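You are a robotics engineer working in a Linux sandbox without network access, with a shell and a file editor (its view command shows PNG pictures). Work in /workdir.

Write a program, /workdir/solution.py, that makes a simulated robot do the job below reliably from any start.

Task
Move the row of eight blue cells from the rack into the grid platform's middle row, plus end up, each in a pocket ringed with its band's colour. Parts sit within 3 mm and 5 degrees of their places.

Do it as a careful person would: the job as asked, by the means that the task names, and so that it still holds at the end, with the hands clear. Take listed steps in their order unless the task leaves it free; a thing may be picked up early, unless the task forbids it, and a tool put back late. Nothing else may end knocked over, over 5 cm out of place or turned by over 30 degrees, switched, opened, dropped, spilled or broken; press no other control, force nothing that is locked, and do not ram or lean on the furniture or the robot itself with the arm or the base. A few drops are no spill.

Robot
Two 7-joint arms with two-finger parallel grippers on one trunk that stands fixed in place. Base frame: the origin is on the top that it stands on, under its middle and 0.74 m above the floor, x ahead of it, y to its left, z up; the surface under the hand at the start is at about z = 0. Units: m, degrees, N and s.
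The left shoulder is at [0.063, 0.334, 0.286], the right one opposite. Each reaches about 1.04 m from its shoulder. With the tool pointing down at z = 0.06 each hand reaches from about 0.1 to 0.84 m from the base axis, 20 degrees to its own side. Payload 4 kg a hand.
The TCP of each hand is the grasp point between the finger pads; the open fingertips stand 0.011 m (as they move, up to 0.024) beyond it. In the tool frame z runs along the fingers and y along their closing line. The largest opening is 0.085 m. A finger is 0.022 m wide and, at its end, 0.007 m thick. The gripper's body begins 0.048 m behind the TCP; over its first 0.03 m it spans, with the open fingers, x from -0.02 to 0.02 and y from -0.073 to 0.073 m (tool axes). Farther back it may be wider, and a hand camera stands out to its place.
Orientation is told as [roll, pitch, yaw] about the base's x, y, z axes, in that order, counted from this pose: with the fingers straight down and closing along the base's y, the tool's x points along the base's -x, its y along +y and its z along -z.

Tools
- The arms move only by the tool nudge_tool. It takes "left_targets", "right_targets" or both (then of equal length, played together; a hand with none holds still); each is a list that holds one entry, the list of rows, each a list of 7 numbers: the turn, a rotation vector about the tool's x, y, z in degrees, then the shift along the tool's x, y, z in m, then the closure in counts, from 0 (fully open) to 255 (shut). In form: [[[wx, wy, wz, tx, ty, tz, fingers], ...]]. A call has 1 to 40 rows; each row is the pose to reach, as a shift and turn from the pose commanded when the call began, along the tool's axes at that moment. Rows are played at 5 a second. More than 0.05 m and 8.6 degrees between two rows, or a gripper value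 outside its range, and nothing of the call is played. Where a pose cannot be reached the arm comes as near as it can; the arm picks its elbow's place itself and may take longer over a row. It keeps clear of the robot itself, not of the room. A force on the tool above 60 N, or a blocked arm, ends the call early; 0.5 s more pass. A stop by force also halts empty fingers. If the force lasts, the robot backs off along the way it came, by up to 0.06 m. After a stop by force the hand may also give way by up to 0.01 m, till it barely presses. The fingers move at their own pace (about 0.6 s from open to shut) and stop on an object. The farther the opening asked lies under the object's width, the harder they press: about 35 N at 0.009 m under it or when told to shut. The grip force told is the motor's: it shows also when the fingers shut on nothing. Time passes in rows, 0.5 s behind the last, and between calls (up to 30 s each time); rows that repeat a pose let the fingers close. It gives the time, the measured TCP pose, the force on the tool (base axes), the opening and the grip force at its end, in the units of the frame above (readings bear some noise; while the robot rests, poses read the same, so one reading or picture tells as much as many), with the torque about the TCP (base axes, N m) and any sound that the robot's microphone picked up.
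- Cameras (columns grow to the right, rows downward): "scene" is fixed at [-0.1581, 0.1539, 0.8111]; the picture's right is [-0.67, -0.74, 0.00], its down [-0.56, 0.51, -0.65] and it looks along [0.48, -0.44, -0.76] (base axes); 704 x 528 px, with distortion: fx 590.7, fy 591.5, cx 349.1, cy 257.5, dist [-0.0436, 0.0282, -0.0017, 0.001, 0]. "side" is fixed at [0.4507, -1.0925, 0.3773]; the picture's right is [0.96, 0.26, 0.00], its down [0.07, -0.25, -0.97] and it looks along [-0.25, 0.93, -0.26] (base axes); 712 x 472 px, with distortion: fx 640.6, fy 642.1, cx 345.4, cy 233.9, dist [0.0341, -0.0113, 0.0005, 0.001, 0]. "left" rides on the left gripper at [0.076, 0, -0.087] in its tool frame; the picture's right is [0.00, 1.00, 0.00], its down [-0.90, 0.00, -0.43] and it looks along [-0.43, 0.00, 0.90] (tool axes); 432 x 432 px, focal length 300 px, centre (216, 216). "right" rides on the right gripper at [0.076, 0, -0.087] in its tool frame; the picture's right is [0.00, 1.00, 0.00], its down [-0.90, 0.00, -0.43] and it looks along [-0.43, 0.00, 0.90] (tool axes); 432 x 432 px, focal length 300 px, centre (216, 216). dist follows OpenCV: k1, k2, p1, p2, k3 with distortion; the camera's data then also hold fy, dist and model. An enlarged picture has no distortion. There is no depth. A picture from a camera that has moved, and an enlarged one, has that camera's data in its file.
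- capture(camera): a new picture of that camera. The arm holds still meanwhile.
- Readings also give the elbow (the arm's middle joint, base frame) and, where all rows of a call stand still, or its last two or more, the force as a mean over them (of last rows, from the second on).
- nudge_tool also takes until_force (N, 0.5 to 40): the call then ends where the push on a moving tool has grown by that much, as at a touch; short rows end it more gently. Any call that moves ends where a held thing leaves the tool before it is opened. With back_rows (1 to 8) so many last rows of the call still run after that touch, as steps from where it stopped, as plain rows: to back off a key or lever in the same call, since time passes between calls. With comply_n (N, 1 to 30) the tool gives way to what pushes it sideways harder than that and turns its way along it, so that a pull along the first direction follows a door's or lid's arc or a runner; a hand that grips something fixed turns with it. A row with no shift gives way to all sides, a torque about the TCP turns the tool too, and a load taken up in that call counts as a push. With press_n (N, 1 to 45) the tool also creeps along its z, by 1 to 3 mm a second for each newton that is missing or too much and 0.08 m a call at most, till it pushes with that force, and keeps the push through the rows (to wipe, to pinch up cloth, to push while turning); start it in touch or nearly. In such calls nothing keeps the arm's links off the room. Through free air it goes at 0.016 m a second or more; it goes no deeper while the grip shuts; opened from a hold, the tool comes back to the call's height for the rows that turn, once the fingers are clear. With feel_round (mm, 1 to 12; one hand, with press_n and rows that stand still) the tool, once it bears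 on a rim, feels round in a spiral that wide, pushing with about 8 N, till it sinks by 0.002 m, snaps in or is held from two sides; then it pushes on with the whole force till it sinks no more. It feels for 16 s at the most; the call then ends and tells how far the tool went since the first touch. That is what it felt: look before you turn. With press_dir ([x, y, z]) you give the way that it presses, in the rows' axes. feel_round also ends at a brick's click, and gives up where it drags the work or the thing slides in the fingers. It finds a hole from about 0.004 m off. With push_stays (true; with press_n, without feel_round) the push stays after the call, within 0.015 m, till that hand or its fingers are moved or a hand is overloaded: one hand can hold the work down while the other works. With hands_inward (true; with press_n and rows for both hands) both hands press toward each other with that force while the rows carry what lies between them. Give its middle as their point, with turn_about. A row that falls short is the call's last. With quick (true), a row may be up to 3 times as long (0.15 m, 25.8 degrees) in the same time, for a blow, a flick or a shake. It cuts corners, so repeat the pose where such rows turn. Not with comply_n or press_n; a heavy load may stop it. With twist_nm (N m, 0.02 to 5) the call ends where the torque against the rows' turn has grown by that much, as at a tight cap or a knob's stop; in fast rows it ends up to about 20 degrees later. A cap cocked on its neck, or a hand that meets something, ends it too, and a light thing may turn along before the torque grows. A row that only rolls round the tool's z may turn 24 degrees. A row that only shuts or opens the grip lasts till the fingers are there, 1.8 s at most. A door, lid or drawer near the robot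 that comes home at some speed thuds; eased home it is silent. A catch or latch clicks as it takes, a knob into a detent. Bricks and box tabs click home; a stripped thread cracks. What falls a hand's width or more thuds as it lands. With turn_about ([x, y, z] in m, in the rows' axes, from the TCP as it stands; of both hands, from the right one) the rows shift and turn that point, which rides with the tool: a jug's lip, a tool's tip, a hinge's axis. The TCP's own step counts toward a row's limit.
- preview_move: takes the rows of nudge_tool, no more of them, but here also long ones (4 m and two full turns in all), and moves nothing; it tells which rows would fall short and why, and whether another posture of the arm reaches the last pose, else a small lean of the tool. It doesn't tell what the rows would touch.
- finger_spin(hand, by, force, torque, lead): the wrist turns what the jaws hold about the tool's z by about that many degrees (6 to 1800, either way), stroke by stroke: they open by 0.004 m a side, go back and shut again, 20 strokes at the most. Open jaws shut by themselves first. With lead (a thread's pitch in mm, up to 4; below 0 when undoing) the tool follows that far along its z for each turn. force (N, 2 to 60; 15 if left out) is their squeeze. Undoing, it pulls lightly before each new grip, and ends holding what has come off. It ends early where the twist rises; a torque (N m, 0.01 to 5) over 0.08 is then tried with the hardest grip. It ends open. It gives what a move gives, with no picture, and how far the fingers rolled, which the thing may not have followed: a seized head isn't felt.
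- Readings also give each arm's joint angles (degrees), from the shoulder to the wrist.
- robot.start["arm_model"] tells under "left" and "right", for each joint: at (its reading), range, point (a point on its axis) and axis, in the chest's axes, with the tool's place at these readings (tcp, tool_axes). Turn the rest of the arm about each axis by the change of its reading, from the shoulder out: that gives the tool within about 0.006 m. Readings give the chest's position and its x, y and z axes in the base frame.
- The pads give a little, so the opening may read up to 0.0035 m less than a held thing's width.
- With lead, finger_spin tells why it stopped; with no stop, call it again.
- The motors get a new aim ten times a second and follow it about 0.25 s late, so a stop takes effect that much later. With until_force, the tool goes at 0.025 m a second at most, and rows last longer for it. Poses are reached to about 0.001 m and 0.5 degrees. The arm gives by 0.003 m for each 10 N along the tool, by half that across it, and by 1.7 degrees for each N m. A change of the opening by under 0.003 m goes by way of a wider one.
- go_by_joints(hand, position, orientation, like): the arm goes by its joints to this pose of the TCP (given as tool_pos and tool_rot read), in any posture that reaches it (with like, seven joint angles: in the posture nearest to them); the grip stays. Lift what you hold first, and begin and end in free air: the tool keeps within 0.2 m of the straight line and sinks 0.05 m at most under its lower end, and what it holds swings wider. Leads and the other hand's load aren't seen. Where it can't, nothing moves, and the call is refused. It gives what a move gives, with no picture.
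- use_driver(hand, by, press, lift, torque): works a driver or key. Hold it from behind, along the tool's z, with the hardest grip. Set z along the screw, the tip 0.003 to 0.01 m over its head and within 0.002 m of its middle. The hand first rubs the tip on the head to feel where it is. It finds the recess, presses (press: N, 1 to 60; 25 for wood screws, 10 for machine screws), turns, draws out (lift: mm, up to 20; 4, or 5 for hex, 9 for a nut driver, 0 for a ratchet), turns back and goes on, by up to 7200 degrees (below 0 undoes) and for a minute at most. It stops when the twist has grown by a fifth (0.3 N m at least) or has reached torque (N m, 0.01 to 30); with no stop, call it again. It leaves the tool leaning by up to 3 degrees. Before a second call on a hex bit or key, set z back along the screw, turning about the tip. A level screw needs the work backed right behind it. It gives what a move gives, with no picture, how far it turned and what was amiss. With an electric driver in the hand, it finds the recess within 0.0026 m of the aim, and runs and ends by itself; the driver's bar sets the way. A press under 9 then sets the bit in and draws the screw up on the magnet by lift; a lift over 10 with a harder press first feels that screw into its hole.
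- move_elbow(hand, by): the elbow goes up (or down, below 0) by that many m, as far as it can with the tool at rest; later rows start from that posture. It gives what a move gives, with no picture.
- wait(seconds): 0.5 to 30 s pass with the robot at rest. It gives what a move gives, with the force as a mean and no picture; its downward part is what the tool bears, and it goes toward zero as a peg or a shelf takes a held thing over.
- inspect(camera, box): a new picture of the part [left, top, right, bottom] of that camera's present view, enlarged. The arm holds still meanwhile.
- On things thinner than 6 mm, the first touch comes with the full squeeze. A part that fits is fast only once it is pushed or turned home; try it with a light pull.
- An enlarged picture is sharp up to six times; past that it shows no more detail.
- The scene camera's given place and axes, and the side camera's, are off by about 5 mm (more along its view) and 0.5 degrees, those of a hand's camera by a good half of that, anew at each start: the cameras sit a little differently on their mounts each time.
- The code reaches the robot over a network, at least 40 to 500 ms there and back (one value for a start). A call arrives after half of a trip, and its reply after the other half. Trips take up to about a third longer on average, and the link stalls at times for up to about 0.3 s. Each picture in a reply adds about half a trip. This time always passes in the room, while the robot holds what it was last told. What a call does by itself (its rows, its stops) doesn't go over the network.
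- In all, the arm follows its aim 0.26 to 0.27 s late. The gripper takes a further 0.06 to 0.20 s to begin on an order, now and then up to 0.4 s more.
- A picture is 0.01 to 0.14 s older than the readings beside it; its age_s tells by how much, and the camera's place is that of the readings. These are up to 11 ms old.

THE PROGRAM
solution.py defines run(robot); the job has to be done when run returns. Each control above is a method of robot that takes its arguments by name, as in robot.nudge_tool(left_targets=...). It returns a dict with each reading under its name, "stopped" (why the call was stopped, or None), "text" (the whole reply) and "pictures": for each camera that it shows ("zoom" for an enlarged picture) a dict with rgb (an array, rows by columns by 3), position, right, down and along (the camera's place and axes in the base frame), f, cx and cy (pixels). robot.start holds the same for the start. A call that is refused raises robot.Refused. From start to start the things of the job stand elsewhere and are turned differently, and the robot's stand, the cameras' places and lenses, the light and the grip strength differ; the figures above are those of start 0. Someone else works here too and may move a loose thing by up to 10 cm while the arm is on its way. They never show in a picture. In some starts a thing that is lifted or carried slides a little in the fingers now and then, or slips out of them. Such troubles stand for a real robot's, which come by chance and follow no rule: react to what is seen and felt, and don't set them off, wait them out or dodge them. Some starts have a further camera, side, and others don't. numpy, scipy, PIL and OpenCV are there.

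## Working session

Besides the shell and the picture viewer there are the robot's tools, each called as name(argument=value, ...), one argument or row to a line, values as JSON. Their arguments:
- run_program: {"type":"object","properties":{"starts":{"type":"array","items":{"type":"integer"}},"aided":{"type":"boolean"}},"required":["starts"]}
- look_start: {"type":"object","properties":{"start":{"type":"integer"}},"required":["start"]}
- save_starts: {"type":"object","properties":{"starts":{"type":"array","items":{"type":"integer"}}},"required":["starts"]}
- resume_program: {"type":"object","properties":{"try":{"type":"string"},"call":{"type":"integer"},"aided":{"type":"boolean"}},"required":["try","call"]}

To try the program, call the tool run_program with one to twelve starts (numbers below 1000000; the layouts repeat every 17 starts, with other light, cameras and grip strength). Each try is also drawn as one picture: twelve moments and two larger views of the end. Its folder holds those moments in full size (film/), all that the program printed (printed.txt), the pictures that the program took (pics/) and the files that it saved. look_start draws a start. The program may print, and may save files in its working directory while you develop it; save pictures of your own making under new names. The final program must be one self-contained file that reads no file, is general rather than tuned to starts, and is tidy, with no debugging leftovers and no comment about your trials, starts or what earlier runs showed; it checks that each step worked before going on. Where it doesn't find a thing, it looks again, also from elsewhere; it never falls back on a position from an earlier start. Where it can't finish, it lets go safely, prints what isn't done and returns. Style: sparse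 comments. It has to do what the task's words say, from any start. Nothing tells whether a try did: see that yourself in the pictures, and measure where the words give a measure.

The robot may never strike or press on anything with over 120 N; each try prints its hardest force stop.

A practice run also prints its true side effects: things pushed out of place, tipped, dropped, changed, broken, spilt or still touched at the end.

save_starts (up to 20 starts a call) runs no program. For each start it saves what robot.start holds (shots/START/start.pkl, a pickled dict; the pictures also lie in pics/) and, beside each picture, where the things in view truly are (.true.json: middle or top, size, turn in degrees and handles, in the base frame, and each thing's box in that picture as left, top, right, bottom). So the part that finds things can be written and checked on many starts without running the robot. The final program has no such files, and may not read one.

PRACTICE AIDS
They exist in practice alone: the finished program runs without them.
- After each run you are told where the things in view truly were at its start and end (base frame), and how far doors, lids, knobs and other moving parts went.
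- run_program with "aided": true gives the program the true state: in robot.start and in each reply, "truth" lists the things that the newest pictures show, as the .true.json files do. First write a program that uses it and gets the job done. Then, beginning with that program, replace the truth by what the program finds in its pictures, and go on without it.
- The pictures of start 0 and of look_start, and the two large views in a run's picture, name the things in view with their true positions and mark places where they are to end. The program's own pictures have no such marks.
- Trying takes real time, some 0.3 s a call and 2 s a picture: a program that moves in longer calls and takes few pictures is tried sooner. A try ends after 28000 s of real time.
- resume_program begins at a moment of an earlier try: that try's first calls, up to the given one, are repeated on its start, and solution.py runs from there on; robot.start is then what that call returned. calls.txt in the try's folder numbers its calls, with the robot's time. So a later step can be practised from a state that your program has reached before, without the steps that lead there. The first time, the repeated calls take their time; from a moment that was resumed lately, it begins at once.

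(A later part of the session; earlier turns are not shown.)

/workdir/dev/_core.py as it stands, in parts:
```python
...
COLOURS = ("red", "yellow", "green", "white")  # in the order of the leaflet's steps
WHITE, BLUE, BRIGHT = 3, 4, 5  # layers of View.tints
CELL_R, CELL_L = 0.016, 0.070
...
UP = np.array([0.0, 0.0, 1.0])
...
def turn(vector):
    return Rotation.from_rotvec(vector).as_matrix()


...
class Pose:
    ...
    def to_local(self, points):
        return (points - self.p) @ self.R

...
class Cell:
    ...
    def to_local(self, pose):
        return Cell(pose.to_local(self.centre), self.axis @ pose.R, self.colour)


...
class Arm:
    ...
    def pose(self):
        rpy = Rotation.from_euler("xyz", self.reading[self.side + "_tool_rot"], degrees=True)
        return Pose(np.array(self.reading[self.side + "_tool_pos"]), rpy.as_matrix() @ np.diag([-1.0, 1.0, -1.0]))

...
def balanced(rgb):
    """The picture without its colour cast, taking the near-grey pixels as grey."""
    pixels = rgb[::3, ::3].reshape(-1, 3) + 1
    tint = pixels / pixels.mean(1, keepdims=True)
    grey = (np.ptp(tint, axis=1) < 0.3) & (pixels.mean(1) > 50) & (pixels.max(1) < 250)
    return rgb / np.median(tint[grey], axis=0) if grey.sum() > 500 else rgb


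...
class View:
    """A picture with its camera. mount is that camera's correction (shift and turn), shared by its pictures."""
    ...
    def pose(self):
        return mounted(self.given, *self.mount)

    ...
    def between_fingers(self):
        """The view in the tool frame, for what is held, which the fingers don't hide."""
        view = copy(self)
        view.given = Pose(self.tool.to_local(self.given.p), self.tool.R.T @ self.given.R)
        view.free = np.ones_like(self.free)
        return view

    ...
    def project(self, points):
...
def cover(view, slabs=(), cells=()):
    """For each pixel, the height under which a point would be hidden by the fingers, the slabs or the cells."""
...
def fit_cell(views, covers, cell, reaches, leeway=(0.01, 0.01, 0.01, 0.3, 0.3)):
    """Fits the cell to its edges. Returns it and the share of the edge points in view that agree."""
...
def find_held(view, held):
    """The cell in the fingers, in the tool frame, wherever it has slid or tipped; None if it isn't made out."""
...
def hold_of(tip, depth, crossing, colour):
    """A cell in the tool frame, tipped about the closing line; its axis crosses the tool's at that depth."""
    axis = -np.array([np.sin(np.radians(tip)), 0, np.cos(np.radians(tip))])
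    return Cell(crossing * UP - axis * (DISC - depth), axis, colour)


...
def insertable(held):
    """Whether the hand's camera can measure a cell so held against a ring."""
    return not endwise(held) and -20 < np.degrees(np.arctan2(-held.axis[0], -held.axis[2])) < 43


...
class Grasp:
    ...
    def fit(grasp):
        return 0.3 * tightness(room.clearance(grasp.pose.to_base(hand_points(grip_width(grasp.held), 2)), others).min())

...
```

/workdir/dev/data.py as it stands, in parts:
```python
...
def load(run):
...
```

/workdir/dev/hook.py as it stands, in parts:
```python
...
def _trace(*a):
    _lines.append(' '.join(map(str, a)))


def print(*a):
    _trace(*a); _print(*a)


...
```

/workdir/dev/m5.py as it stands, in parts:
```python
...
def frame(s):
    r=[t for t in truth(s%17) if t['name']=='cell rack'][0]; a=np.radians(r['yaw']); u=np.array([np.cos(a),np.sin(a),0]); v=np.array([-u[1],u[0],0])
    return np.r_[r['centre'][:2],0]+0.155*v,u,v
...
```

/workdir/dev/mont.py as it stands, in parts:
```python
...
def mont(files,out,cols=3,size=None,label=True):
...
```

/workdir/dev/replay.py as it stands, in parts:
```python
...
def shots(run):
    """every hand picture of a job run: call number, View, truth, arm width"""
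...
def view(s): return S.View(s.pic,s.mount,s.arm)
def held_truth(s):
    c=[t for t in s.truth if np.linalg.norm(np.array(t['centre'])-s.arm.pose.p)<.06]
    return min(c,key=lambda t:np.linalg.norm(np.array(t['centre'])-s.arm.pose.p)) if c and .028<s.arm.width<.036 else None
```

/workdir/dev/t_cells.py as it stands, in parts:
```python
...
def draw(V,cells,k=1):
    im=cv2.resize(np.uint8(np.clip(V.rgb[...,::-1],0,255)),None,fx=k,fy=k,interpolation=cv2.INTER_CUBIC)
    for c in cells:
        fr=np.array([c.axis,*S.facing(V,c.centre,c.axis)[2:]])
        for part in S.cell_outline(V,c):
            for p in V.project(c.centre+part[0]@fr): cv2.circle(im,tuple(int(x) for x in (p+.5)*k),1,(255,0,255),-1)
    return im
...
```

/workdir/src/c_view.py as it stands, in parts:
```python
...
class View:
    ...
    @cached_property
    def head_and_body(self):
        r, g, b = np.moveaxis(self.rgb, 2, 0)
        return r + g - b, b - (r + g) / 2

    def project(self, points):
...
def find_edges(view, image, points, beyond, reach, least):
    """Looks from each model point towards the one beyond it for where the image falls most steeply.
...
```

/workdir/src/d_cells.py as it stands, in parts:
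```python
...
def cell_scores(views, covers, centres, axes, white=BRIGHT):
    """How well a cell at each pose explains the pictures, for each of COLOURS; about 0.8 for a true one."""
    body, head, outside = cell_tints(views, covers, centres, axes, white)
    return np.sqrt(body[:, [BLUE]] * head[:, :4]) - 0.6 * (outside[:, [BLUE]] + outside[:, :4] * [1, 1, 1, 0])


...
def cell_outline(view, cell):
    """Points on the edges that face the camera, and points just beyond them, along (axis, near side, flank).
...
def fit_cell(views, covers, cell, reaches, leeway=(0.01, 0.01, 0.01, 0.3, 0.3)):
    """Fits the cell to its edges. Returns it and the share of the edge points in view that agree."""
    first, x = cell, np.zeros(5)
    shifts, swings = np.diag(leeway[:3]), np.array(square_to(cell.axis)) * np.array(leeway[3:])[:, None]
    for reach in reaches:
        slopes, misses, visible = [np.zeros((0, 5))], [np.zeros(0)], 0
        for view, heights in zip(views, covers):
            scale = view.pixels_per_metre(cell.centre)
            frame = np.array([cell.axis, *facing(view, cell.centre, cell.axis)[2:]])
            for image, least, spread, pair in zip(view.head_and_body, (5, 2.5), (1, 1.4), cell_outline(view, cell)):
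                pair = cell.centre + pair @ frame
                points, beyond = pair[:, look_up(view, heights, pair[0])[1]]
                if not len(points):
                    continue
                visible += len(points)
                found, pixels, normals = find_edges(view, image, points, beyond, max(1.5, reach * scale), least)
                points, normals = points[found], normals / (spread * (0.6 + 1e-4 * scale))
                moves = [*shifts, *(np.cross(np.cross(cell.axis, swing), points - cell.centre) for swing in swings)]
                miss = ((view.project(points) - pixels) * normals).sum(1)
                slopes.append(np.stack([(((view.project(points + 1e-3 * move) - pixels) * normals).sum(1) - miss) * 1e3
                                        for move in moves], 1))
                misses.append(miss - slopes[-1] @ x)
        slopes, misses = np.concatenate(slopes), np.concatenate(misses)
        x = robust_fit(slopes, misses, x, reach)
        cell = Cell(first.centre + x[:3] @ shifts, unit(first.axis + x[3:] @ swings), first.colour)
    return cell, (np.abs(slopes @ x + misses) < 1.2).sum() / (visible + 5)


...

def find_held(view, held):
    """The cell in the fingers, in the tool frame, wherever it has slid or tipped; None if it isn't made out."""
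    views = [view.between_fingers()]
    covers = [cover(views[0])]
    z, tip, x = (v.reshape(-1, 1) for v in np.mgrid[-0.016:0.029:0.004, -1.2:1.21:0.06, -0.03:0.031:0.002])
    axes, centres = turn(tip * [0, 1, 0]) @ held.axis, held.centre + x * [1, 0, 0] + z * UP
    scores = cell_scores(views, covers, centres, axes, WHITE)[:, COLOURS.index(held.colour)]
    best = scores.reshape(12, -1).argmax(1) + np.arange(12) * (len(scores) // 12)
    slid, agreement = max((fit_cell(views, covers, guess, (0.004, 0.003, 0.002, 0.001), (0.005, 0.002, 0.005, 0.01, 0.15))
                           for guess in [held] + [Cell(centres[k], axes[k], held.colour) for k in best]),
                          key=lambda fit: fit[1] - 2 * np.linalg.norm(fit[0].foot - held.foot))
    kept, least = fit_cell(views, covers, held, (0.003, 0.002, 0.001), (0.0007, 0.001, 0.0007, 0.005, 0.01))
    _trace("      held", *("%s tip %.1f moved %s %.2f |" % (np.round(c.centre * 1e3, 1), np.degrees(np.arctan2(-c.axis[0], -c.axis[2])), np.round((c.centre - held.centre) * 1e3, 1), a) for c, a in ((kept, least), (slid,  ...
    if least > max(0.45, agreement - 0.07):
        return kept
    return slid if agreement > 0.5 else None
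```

```bash
cd /workdir && for r in 4 6; do awk '/^take .* green/{p=1} p&&/take|held|capture|aim/{print} /#168 /{f=1} f&&/   in/{exit}' runs/011_start$r/trace.txt | tail -11 | cut -c1-170; done; cd dev; cat > t_h3.py <<'E'
from replay import *
ims=[]
for a in sys.argv[1:]:
    run,n=a.split(':'); run=glob.glob('/workdir/runs/'+run)[0]; n=int(n); sh=shots(run); L=open(run+'/trace.txt').read().split('\n')
    i=[i for i,l in enumerate(L) if l.startswith('   #%d '%n)][0]; V=view(sh[n]).between_fingers(); t=held_truth(sh[n]); up=sh[n].arm.pose.R.T@S.UP
    print(a,t['tilt'],'tool %.1f'%np.degrees(np.arctan2(-up[0],-up[2])),sh[n].arm.pose.to_local(np.array(t['centre']))*1e3)
    for c,tp in re.findall(r'\[([^\]]*)\] tip ([-\d.]+)',L[i+1])[1:]:
        c=S.Cell(np.array(c.split(),float)/1e3,S.hold_of(float(tp),0,0,'').axis,''); im=draw(V,[c],3); u,v=(V.project(c.centre)*3).astype(int); ims.append(im[max(v-280,0):v+320,max(u-200,0):u+200])
mont(ims,'/workdir/view/a.png',4)
E
python3 t_h3.py 011_start4:168 011_start6:168 011_start13:66 010_start0:264
```

```text
take left green [159. 197.  35.] cost 1.1 True [-0.5  -0.   -0.87] 0.056
   #153 capture {'camera': 'left'} 
   #161 capture {'camera': 'left'} 
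      held [ 6.8 -0.1 18.1] tip 31.0 moved [-0.6 -0.1 -0.5] 0.54 | [ 5.7 -0.3 20.8] tip 34.2 moved [-1.7 -0.3  2.2] 0.64 |
   aim 5 [ -1.44   0.65 -98.96] 4.00
   #165 capture {'camera': 'left'} 
      held [ 5.7 -0.3 20.7] tip 34.0 moved [-0.  -0.  -0.1] 0.57 | [ 4.9  0.1 22.4] tip 35.8 moved [-0.8  0.4  1.5] 0.78 |
   aim 5 [ -0.69  -3.07 -24.76] 1.58
   #168 capture {'camera': 'left'} 
      held [ 5.   0.1 21.6] tip 35.0 moved [ 0.1 -0.  -0.8] 0.57 | [ 5.   0.2 21.7] tip 35.2 moved [ 0.   0.1 -0.7] 0.80 |
   aim 5 [  0.32   0.69 -25.72] 0.78
take right green [ 165. -133.   38.] cost 3.0 True [-0.6 -0.  -0.8] 0.056
   #153 capture {'camera': 'right'} 
   #161 capture {'camera': 'right'} 
      held [ 9.5  0.2 27.8] tip 37.3 moved [ 0.7  0.2 -1. ] 0.47 | [10.4  0.2 28.5] tip 41.1 moved [ 1.7  0.2 -0.4] 0.66 |
   aim 5 [  0.83  -0.45 -97.94] 4.19
   #165 capture {'camera': 'right'} 
      held [ 9.9 -0.1 28.5] tip 40.6 moved [-0.4 -0.3  0.1] 0.54 | [10.1 -0.1 28. ] tip 39.8 moved [-0.3 -0.3 -0.5] 0.56 |
   aim 5 [ -0.53  -0.83 -23.77] 0.79
   #168 capture {'camera': 'right'} 
      held [10.1  0.  28.6] tip 40.6 moved [0.1 0.1 0. ] 0.60 | [10.9  0.1 26.4] tip 38.7 moved [ 1.   0.2 -2.1] 0.59 |
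   aim 5 [  0.06  -0.12 -25.45] 0.43
011_start4:168 6 tool 35.9 [ 8.44  0.31 17.72]
011_start6:168 6 tool 40.4 [12.56  0.41 23.05]
011_start13:66 4 tool 34.0 [ 7.2  -0.45 17.94]
010_start0:264 4 tool 55.5 [12.25 -0.07 26.32]
```

View /workdir/view/a.png

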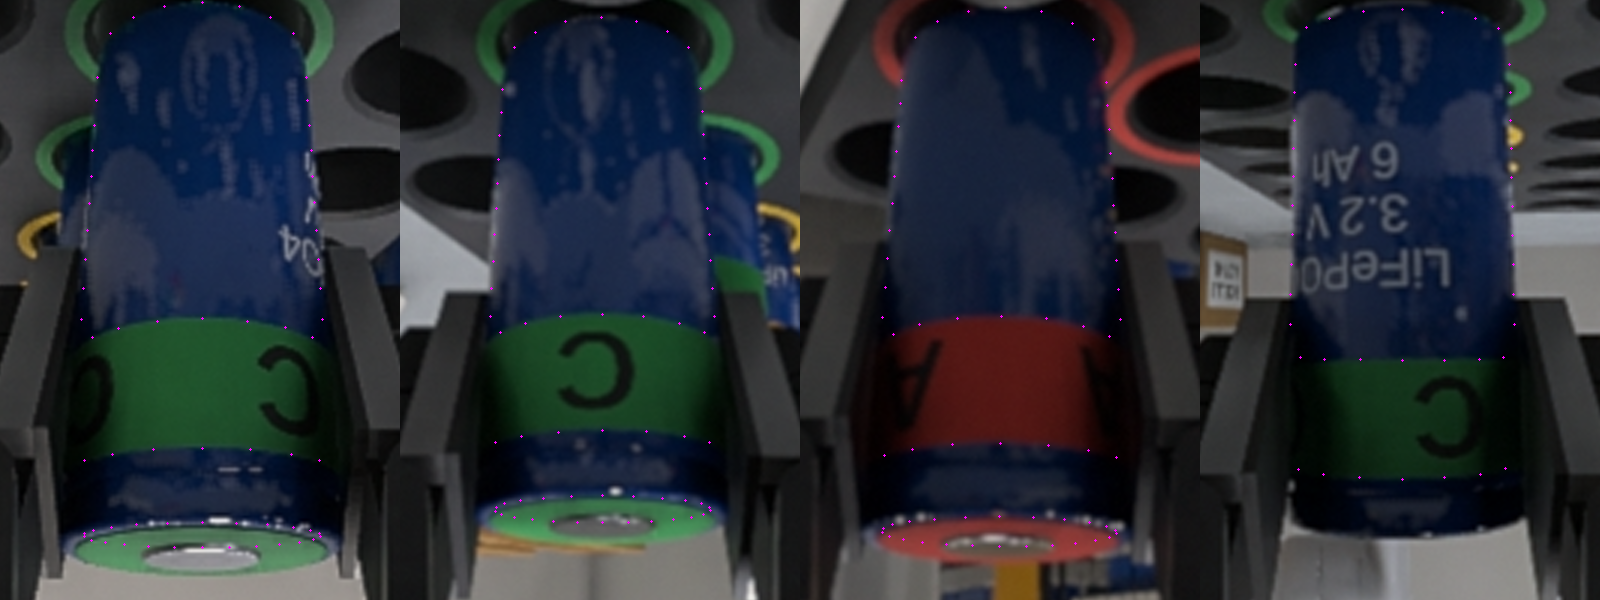

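```bash
cd /workdir/dev && cat > mk_held.py <<'E'
from replay import *
data=[]
for run in sys.argv[1:]:
    sh=shots(run); s=int(run.split('start')[-1]); o,u,v=frame(s); L=open(run+'/trace.txt').read().split('\n'); groups=[]
    off=np.array([l for l in L if l.startswith('rings')][1].split('[')[1].split(']')[0].split(),float)/1e3-o
    for l in L:
        if l.startswith('take'): ax=np.array(l.split('[')[2].split(']')[0].split(),float); groups.append((l.split()[2],np.degrees(np.arctan2(-ax[0],-ax[2])),[]))
        m=re.match(r"   #(\d+) capture",l)
        if m: n=int(m[1])
        if l.startswith('      held') and held_truth(sh[n]): groups[-1][2].append(n)
    for col,nom,ns in groups:
        if not ns: continue
        ups=[sh[n].arm.pose.R.T@S.UP for n in ns]; tool=np.degrees([np.arctan2(-a[0],-a[2]) for a in ups]); side=np.degrees([np.arcsin(a[1]) for a in ups]); T=np.array([held_truth(sh[n])['tilt'] for n in ns])
        c=np.arange(-100,100,.1); cost=((np.hypot(tool[:,None]-c,side[:,None])-T[:,None])**2).sum(0)+.01*(c-nom)**2; tp=c[cost.argmin()]
        ctr=np.mean([sh[n].arm.pose.to_local(np.array(held_truth(sh[n])['centre'])+off) for n in ns],0)
        if abs(tp-nom)>2.5 or cost.min()>1.5: print(run,ns,col,'nom %.0f true %.1f cost %.1f'%(nom,tp,cost.min()))
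        for n in ns[:2]:
            W=view(sh[n]).between_fingers(); data.append((np.uint8(sh[n].pic['rgb']),W.given.p,W.given.R,W.mount.copy(),W.focal,W.centre,ctr,S.hold_of(tp,0,0,'').axis,col,'%s:%d'%(run.split('/')[-1],n)))
pickle.dump(data,open('/tmp/held2.pkl','wb')); print(len(data))
E
python3 mk_held.py ../runs/01[01]_*
cat > t_held.py <<'E'
from replay import *
np.set_printoptions(precision=2)
def load_held():
    for rgb,p,R,m,f,c,gc,ga,col,name in pickle.load(open('/tmp/held2.pkl','rb')):
        V=S.View.__new__(S.View); V.rgb,V.mount,V.given,V.focal,V.centre,V.dist,V.free,V.tool=S.balanced(np.float32(rgb)),m,S.Pose(p,R),f,c,np.zeros(5),np.ones(rgb.shape[:2],np.float32),S.Pose(np.zeros(3),np.eye(3))
        yield V,S.Cell(gc,ga,col),name
tip=lambda c:np.degrees(np.arctan2(-c.axis[0],-c.axis[2]))
def err(f,g): e=(f.foot-g.foot)*1e3; return e@np.cross([0,1,0],g.axis),e[1],e@g.axis,tip(f)-tip(g)
def table(rows):
    for key in sorted({r[0] for r in rows}):
        m=np.array([r[1:] for r in rows if r[0]==key]); print(' ',key,len(m),m.mean(0),m.std(0),'max',np.abs(m[:,[0,3]]).max(0),'min %.2f'%m[:,4].min())
if __name__=='__main__':
  rng=np.random.default_rng(0); rows=[]; slid=int(sys.argv[1])
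  for i,(V,g,z) in enumerate(load_held()):
        if not S.insertable(g): continue
        h=S.Cell(g.centre+rng.normal(size=3)*[.0007,0,.0007]-slid*np.array([rng.uniform(-.006,.006),0,rng.uniform(0,.015)]),S.turn([0,rng.normal()*.015+slid*rng.uniform(-.4,.4),0])@g.axis,g.colour)
        f=S.find_held(V,h)
        if f is None: print(z,g.colour,'tip %.0f'%tip(g),'NONE'); continue
        rows.append(((bool(tip(g)>24),g.colour),*err(f,g),0))
        if abs(rows[-1][1])>2.2 or abs(tip(f)-tip(g))>2.5: print(z,g.colour,'tip %.0f'%tip(g),np.array(rows[-1][1:]))
  table(rows)
E
cat > t_img.py <<'E'
from t_held import *
D=[d for d in load_held() if S.insertable(d[1])]
W={'old':lambda c:(1,1,-1),'chroma':lambda c:{'red':(1,-.5,-.5),'green':(-.7,1.4,-.7),'yellow':(.5,.5,-1),'white':(1,1,-1)}[c],
   'mix':lambda c:{'red':(1.2,-.3,-.7),'green':(-.4,1.6,-1),'yellow':(.6,.6,-1),'white':(1,0,0)}[c]}
for name,w in W.items():
    rows=[]; rng=np.random.default_rng(0)
    for V,g,z in D:
        V.__dict__['head_and_body']=(V.rgb@np.float32(w(g.colour)),V.rgb@np.float32([-.5,-.5,1]))
        h=S.Cell(g.centre+rng.normal(size=3)*[.001,0,.001],S.turn([0,rng.normal()*.03,0])@g.axis,g.colour)
        f,ag=S.fit_cell([V],[S.cover(V)],h,(.004,.003,.002,.001),(.005,.002,.005,.01,.15)); rows.append(((bool(tip(g)>24),g.colour),*err(f,g),ag))
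    print(name); table(rows)
E
python3 t_img.py
```

```text
../runs/010_start15 [247, 251, 274] white nom 52 true 52.7 cost 6.8
../runs/011_start6 [161, 165, 168] green nom 37 true 34.3 cost 0.2
134
old
  (False, 'green') 22 [ 0.1  -0.21  0.01  0.5   0.61] [1.02 0.61 2.   1.2  0.14] max [2.91 3.71] min 0.31
  (False, 'red') 20 [ 0.55 -0.01 -0.15  0.31  0.72] [1.59 0.56 0.63 1.04 0.12] max [6.07 3.3 ] min 0.30
  (False, 'white') 12 [ 0.61 -0.15  0.01 -0.28  0.72] [1.14 0.76 0.55 0.71 0.12] max [4.05 2.52] min 0.41
  (False, 'yellow') 24 [-0.14 -0.09  0.23  0.26  0.74] [1.27 0.67 0.47 1.03 0.08] max [5.17 4.26] min 0.57
  (True, 'green') 10 [ 1.02  0.68 -0.49  1.87  0.63] [0.68 0.43 0.64 1.58 0.09] max [1.88 4.11] min 0.53
  (True, 'red') 12 [ 0.48  0.26 -0.28  1.72  0.68] [0.47 0.54 0.33 0.72 0.06] max [1.32 3.15] min 0.59
  (True, 'white') 20 [0.7  0.17 0.04 0.49 0.68] [1.47 0.84 1.1  2.66 0.13] max [5.2  7.11] min 0.39
  (True, 'yellow') 6 [0.86 0.36 0.36 0.65 0.75] [0.91 0.55 0.61 1.62 0.09] max [1.84 2.91] min 0.63
chroma
  (False, 'green') 22 [ 0.27 -0.19  0.1  -0.09  0.74] [0.49 0.61 0.28 0.22 0.06] max [1.25 0.53] min 0.63
  (False, 'red') 20 [ 0.41 -0.01  0.2   0.02  0.8 ] [1.02 0.54 0.41 0.35 0.07] max [2.04 0.99] min 0.60
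  (False, 'white') 12 [ 0.61 -0.15  0.01 -0.28  0.72] [1.14 0.76 0.55 0.71 0.12] max [4.05 2.52] min 0.41
  (False, 'yellow') 24 [ 0.   -0.07  0.23  0.12  0.72] [1.3  0.65 0.49 1.03 0.07] max [5.04 4.06] min 0.57
  (True, 'green') 10 [ 1.11  0.7   0.55 -0.09  0.76] [1.02 0.36 0.52 1.37 0.07] max [2.79 2.93] min 0.66
  (True, 'red') 12 [ 0.56  0.23 -0.21  1.6   0.73] [0.52 0.55 0.54 1.66 0.11] max [1.62 4.6 ] min 0.53
  (True, 'white') 20 [0.7  0.17 0.04 0.49 0.68] [1.47 0.84 1.1  2.66 0.13] max [5.2  7.11] min 0.39
  (True, 'yellow') 6 [1.03 0.35 0.08 1.08 0.72] [0.88 0.53 1.01 2.71 0.1 ] max [2.11 5.86] min 0.56
mix
  (False, 'green') 22 [ 0.28 -0.2  -0.12  0.1   0.74] [0.48 0.6  0.3  0.24 0.06] max [1.18 0.68] min 0.63
  (False, 'red') 20 [ 0.42 -0.01  0.08  0.15  0.8 ] [1.01 0.56 0.47 0.34 0.07] max [1.88 1.03] min 0.59
  (False, 'white') 12 [ 0.59 -0.16  0.03 -0.3   0.71] [1.24 0.77 0.56 0.8  0.13] max [4.35 2.83] min 0.41
  (False, 'yellow') 24 [-0.04 -0.07  0.22  0.17  0.73] [1.29 0.65 0.48 1.03 0.09] max [5.08 4.11] min 0.54
  (True, 'green') 10 [1.17 0.69 0.5  0.03 0.77] [1.02 0.35 0.51 1.32 0.07] max [3.   2.89] min 0.63
  (True, 'red') 12 [ 0.53  0.22 -0.17  1.52  0.74] [0.52 0.56 0.57 1.65 0.11] max [1.46 4.22] min 0.54
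  (True, 'white') 20 [ 0.69  0.27  0.28 -0.02  0.68] [1.36 0.91 0.97 2.23 0.14] max [5.05 5.66] min 0.33
  (True, 'yellow') 6 [0.95 0.35 0.12 1.11 0.74] [0.82 0.54 1.05 2.65 0.11] max [1.86 6.1 ] min 0.57
```

```bash
cd /workdir && python3 - <<'E'
def sub(f,a,b,n=1):
    s=open(f).read(); assert s.count(a)==n,(f,a,s.count(a)); open(f,'w').write(s.replace(a,b))
sub('src/c_view.py','''    def head_and_body(self):
        r, g, b = np.moveaxis(self.rgb, 2, 0)
        return r + g - b, b - (r + g) / 2
''','''    def contrasts(self):
        """For each colour, a grey picture in which it stands out."""
        r, g, b = np.moveaxis(self.rgb, 2, 0)
        return {"red": r - (g + b) / 2, "yellow": (r + g) / 2 - b, "green": 1.4 * g - 0.7 * (r + b),
                "white": r + g - b, "blue": b - (r + g) / 2}
''')
sub('src/d_cells.py','''            for image, least, spread, pair in zip(view.head_and_body, (5, 2.5), (1, 1.4), cell_outline(view, cell)):
''','''            for colour, least, spread, pair in zip((cell.colour, "blue"), (4, 2.5), (1, 1.4), cell_outline(view, cell)):
''')
sub('src/d_cells.py','''find_edges(view, image, points, beyond, max(1.5, reach * scale), least)
''','''find_edges(view, view.contrasts[colour], points, beyond,
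                                                    max(1.5, reach * scale), least)
''')
E
cd dev; (python3 t_held.py 1 > /tmp/h1.txt &); python3 t_held.py 0; sleep 8; cat /tmp/h1.txt
```

```text
011_start4:64 red tip 36 [ 1.56  0.3  -1.26  4.36  0.  ]
011_start4:68 red tip 36 [ 0.74  0.5  -0.58  4.02  0.  ]
011_start6:161 green tip 34 [ 2.39  0.72  0.7  -1.07  0.  ]
011_start7:170 green tip 28 [ 2.75  1.26  0.08 -0.18  0.  ]
  (False, 'green') 22 [ 0.22 -0.21  0.08 -0.04  0.  ] [0.47 0.58 0.31 0.25 0.  ] max [1.58 0.82] min 0.00
  (False, 'red') 20 [ 0.25 -0.04  0.26  0.06  0.  ] [0.96 0.53 0.38 0.47 0.  ] max [2.05 1.31] min 0.00
  (False, 'white') 12 [ 0.35 -0.15  0.04 -0.03  0.  ] [0.5  0.73 0.43 0.18 0.  ] max [1.58 0.43] min 0.00
  (False, 'yellow') 24 [ 0.14 -0.1   0.14  0.08  0.  ] [0.47 0.62 0.46 0.51 0.  ] max [1.35 1.44] min 0.00
  (True, 'green') 10 [ 0.94  0.67  0.78 -0.41  0.  ] [1.07 0.37 0.32 0.68 0.  ] max [2.75 1.61] min 0.00
  (True, 'red') 12 [0.47 0.26 0.25 0.7  0.  ] [0.59 0.56 0.57 1.59 0.  ] max [1.56 4.36] min 0.00
  (True, 'white') 20 [0.57 0.12 0.65 0.08 0.  ] [0.53 0.72 0.51 0.37 0.  ] max [1.41 1.07] min 0.00
  (True, 'yellow') 6 [ 0.74  0.35  0.94 -0.49  0.  ] [0.54 0.57 0.28 0.77 0.  ] max [1.34 2.04] min 0.00
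010_start0:68 red tip 30 [ 0.23 -0.23 -1.67  3.94  0.  ]
010_start0:283 white tip 30 [ 0.69  0.97 -2.2   3.96  0.  ]
011_start1:70 red tip 19 [ 2.31 -0.38  0.26 -0.21  0.  ]
011_start1:217 white tip 30 NONE
011_start13:87 red tip 35 [-5.25 -0.26 -2.76 12.2   0.  ]
011_start13:277 white tip 30 [ 0.86 -0.71 -1.56  3.65  0.  ]
011_start4:116 yellow tip 30 [-0.47 -0.13 -1.81  5.98  0.  ]
011_start4:161 green tip 30 [-2.74 -0.11 -1.85  7.81  0.  ]
011_start6:161 green tip 34 [ 2.43  0.7   0.63 -0.94  0.  ]
011_start7:170 green tip 28 [ 2.67  1.26  0.21 -0.32  0.  ]
011_start7:201 white tip 20 [ 2.24 -1.23  0.28 -0.67  0.  ]
  (False, 'green') 22 [ 0.25 -0.2   0.11 -0.09  0.  ] [0.47 0.6  0.25 0.22 0.  ] max [1.19 0.51] min 0.00
  (False, 'red') 20 [ 0.36 -0.    0.25 -0.01  0.  ] [1.04 0.55 0.44 0.34 0.  ] max [2.31 0.96] min 0.00
  (False, 'white') 12 [ 0.63 -0.14 -0.05 -0.15  0.  ] [0.84 0.75 0.41 0.34 0.  ] max [2.24 0.87] min 0.00
  (False, 'yellow') 24 [ 0.1  -0.07  0.21  0.04  0.  ] [0.73 0.64 0.51 0.66 0.  ] max [1.72 2.05] min 0.00
  (True, 'green') 10 [0.68 0.68 0.56 0.28 0.  ] [1.54 0.39 0.87 2.64 0.  ] max [2.74 7.81] min 0.00
  (True, 'red') 12 [-0.09  0.26 -0.03  1.67  0.  ] [1.6  0.54 1.1  3.38 0.  ] max [ 5.25 12.2 ] min 0.00
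  (True, 'white') 19 [0.57 0.24 0.5  0.39 0.  ] [0.71 0.78 0.93 1.24 0.  ] max [1.97 3.96] min 0.00
  (True, 'yellow') 6 [0.9  0.38 0.45 0.4  0.  ] [0.93 0.52 1.04 2.6  0.  ] max [2.13 5.98] min 0.00
```

```bash
cd /workdir && python3 - <<'E'
f='src/d_cells.py'; s=open(f).read(); a=s.index('def find_held')
s=s[:a]+'''def find_held(view, held):
    """The cell in the fingers, in the tool frame, wherever it has slid or tipped; None if it isn't made out."""
    views = [view.between_fingers()]
    covers = [cover(views[0])]

    def best_fit(centres, axes):
        fits = [fit_cell(views, covers, Cell(centre, axis, held.colour), (0.004, 0.003, 0.002, 0.001),
                         (0.005, 0.002, 0.005, 0.01, 0.15)) for centre, axis in zip(centres, axes)]
        return max(fits, key=lambda fit: fit[1] - 2 * np.linalg.norm(fit[0].foot - held.foot))

    z, tip, x = (v.reshape(-1, 1) for v in np.mgrid[-0.016:0.029:0.004, -1.2:1.21:0.06, -0.03:0.031:0.002])
    axes, centres = turn(tip * [0, 1, 0]) @ held.axis, held.centre + x * [1, 0, 0] + z * UP
    scores = cell_scores(views, covers, centres, axes, WHITE)[:, COLOURS.index(held.colour)].reshape(12, -1)
    best = scores.argmax(1) + np.arange(12) * scores.shape[1]
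    rough = best_fit([held.centre, *centres[best]], [held.axis, *axes[best]])[0]
    axes = turn(np.outer([0, -0.07, -0.14, -0.21, 0.1], [0, 1, 0])) @ rough.axis
    slid, agreement = best_fit(rough.foot + axes * CELL_L / 2, axes)
    kept, least = fit_cell(views, covers, held, (0.003, 0.002, 0.001), (0.0007, 0.001, 0.0007, 0.005, 0.01))
    _trace("      held", *("%s tip %.1f moved %s %.2f |" % (np.round(c.centre * 1e3, 1), np.degrees(np.arctan2(-c.axis[0], -c.axis[2])), np.round((c.centre - held.centre) * 1e3, 1), a) for c, a in ((kept, least), (slid, agreement))))
    if least > max(0.45, agreement - 0.07):
        return kept
    return slid if agreement > 0.5 else None
'''
open(f,'w').write(s)
E
cd dev; (python3 t_held.py 1 > /tmp/h1.txt &); python3 t_held.py 0; sleep 8; cat /tmp/h1.txt; cat > t_h2.py <<'E'
from t_held import *
ims=[]
for V,g,z in load_held():
    if z in sys.argv[1:]:
        f=S.find_held(V,g); print(z,tip(g),tip(f),g.centre*1e3,f.centre*1e3)
        for c in (g,f):
            im=draw(V,[c],3); u,v=(V.project(g.centre)*3).astype(int); ims.append(im[max(v-280,0):v+330,max(u-200,0):u+200])
mont(ims,'/workdir/view/a.png',4)
E
python3 t_h2.py 011_start4:64 011_start1:217
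```

```text
011_start7:170 green tip 28 [ 2.89  1.24  0.07 -0.24  0.  ]
  (False, 'green') 22 [ 0.22 -0.21  0.08 -0.04  0.  ] [0.47 0.58 0.31 0.25 0.  ] max [1.58 0.82] min 0.00
  (False, 'red') 20 [ 0.25 -0.04  0.26  0.06  0.  ] [0.96 0.53 0.38 0.47 0.  ] max [2.05 1.31] min 0.00
  (False, 'white') 12 [ 0.42 -0.15  0.03 -0.06  0.  ] [0.63 0.73 0.42 0.23 0.  ] max [1.88 0.56] min 0.00
  (False, 'yellow') 24 [ 0.13 -0.1   0.15  0.08  0.  ] [0.47 0.62 0.46 0.51 0.  ] max [1.35 1.44] min 0.00
  (True, 'green') 10 [ 0.8   0.66  0.79 -0.35  0.  ] [0.99 0.37 0.32 0.64 0.  ] max [2.89 1.61] min 0.00
  (True, 'red') 12 [0.26 0.25 0.59 0.09 0.  ] [0.53 0.55 0.34 0.41 0.  ] max [1.56 1.07] min 0.00
  (True, 'white') 20 [0.58 0.13 0.66 0.07 0.  ] [0.54 0.71 0.52 0.37 0.  ] max [1.42 1.07] min 0.00
  (True, 'yellow') 6 [ 0.72  0.35  0.94 -0.48  0.  ] [0.52 0.56 0.28 0.74 0.  ] max [1.34 1.96] min 0.00
010_start0:283 white tip 30 [ 0.53  1.01 -1.82  3.25  0.  ]
010_start0:308 white tip 30 NONE
010_start15:89 yellow tip -0 [-5.07 -0.11  0.84  4.06  0.  ]
011_start13:87 red tip 35 [-5.37 -0.31 -2.09 10.55  0.  ]
011_start13:277 white tip 30 [ 0.76 -0.81 -1.42  3.42  0.  ]
011_start4:68 red tip 36 [0.32 0.43 0.11 2.88 0.  ]
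011_start4:116 yellow tip 30 [-0.58 -0.25 -1.64  5.82  0.  ]
011_start4:161 green tip 30 [ 0.19 -0.09 -1.16  3.66  0.  ]
011_start6:161 green tip 34 [ 2.89  0.74  0.49 -0.96  0.  ]
011_start7:170 green tip 28 [ 2.89  1.23  0.04 -0.19  0.  ]
  (False, 'green') 22 [ 0.29 -0.2   0.07 -0.08  0.  ] [0.49 0.61 0.28 0.23 0.  ] max [1.23 0.52] min 0.00
  (False, 'red') 20 [ 0.39  0.01  0.24 -0.02  0.  ] [1.   0.56 0.4  0.33 0.  ] max [1.91 1.  ] min 0.00
  (False, 'white') 12 [ 0.62 -0.15 -0.05 -0.15  0.  ] [0.77 0.77 0.42 0.3  0.  ] max [1.95 0.79] min 0.00
  (False, 'yellow') 24 [-0.06 -0.05  0.25  0.15  0.  ] [1.21 0.67 0.48 0.99 0.  ] max [5.07 4.06] min 0.00
  (True, 'green') 10 [ 1.14  0.69  0.52 -0.02  0.  ] [1.13 0.38 0.69 1.51 0.  ] max [2.89 3.66] min 0.00
  (True, 'red') 12 [-0.12  0.23  0.18  1.31  0.  ] [1.64 0.56 0.81 2.95 0.  ] max [ 5.37 10.55] min 0.00
  (True, 'white') 19 [0.56 0.23 0.55 0.38 0.  ] [0.66 0.87 0.84 1.11 0.  ] max [1.56 3.42] min 0.00
  (True, 'yellow') 6 [0.97 0.33 0.37 0.55 0.  ] [0.96 0.56 0.93 2.53 0.  ] max [2.09 5.82] min 0.00
011_start1:217 29.799999999992625 29.649118015273956 [10.53  0.12 27.08] [ 9.28 -0.71 26.69]
011_start4:64 36.09999999999226 35.79920758480455 [ 8.02 -0.03 29.87] [ 7.14  0.22 29.  ]
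```

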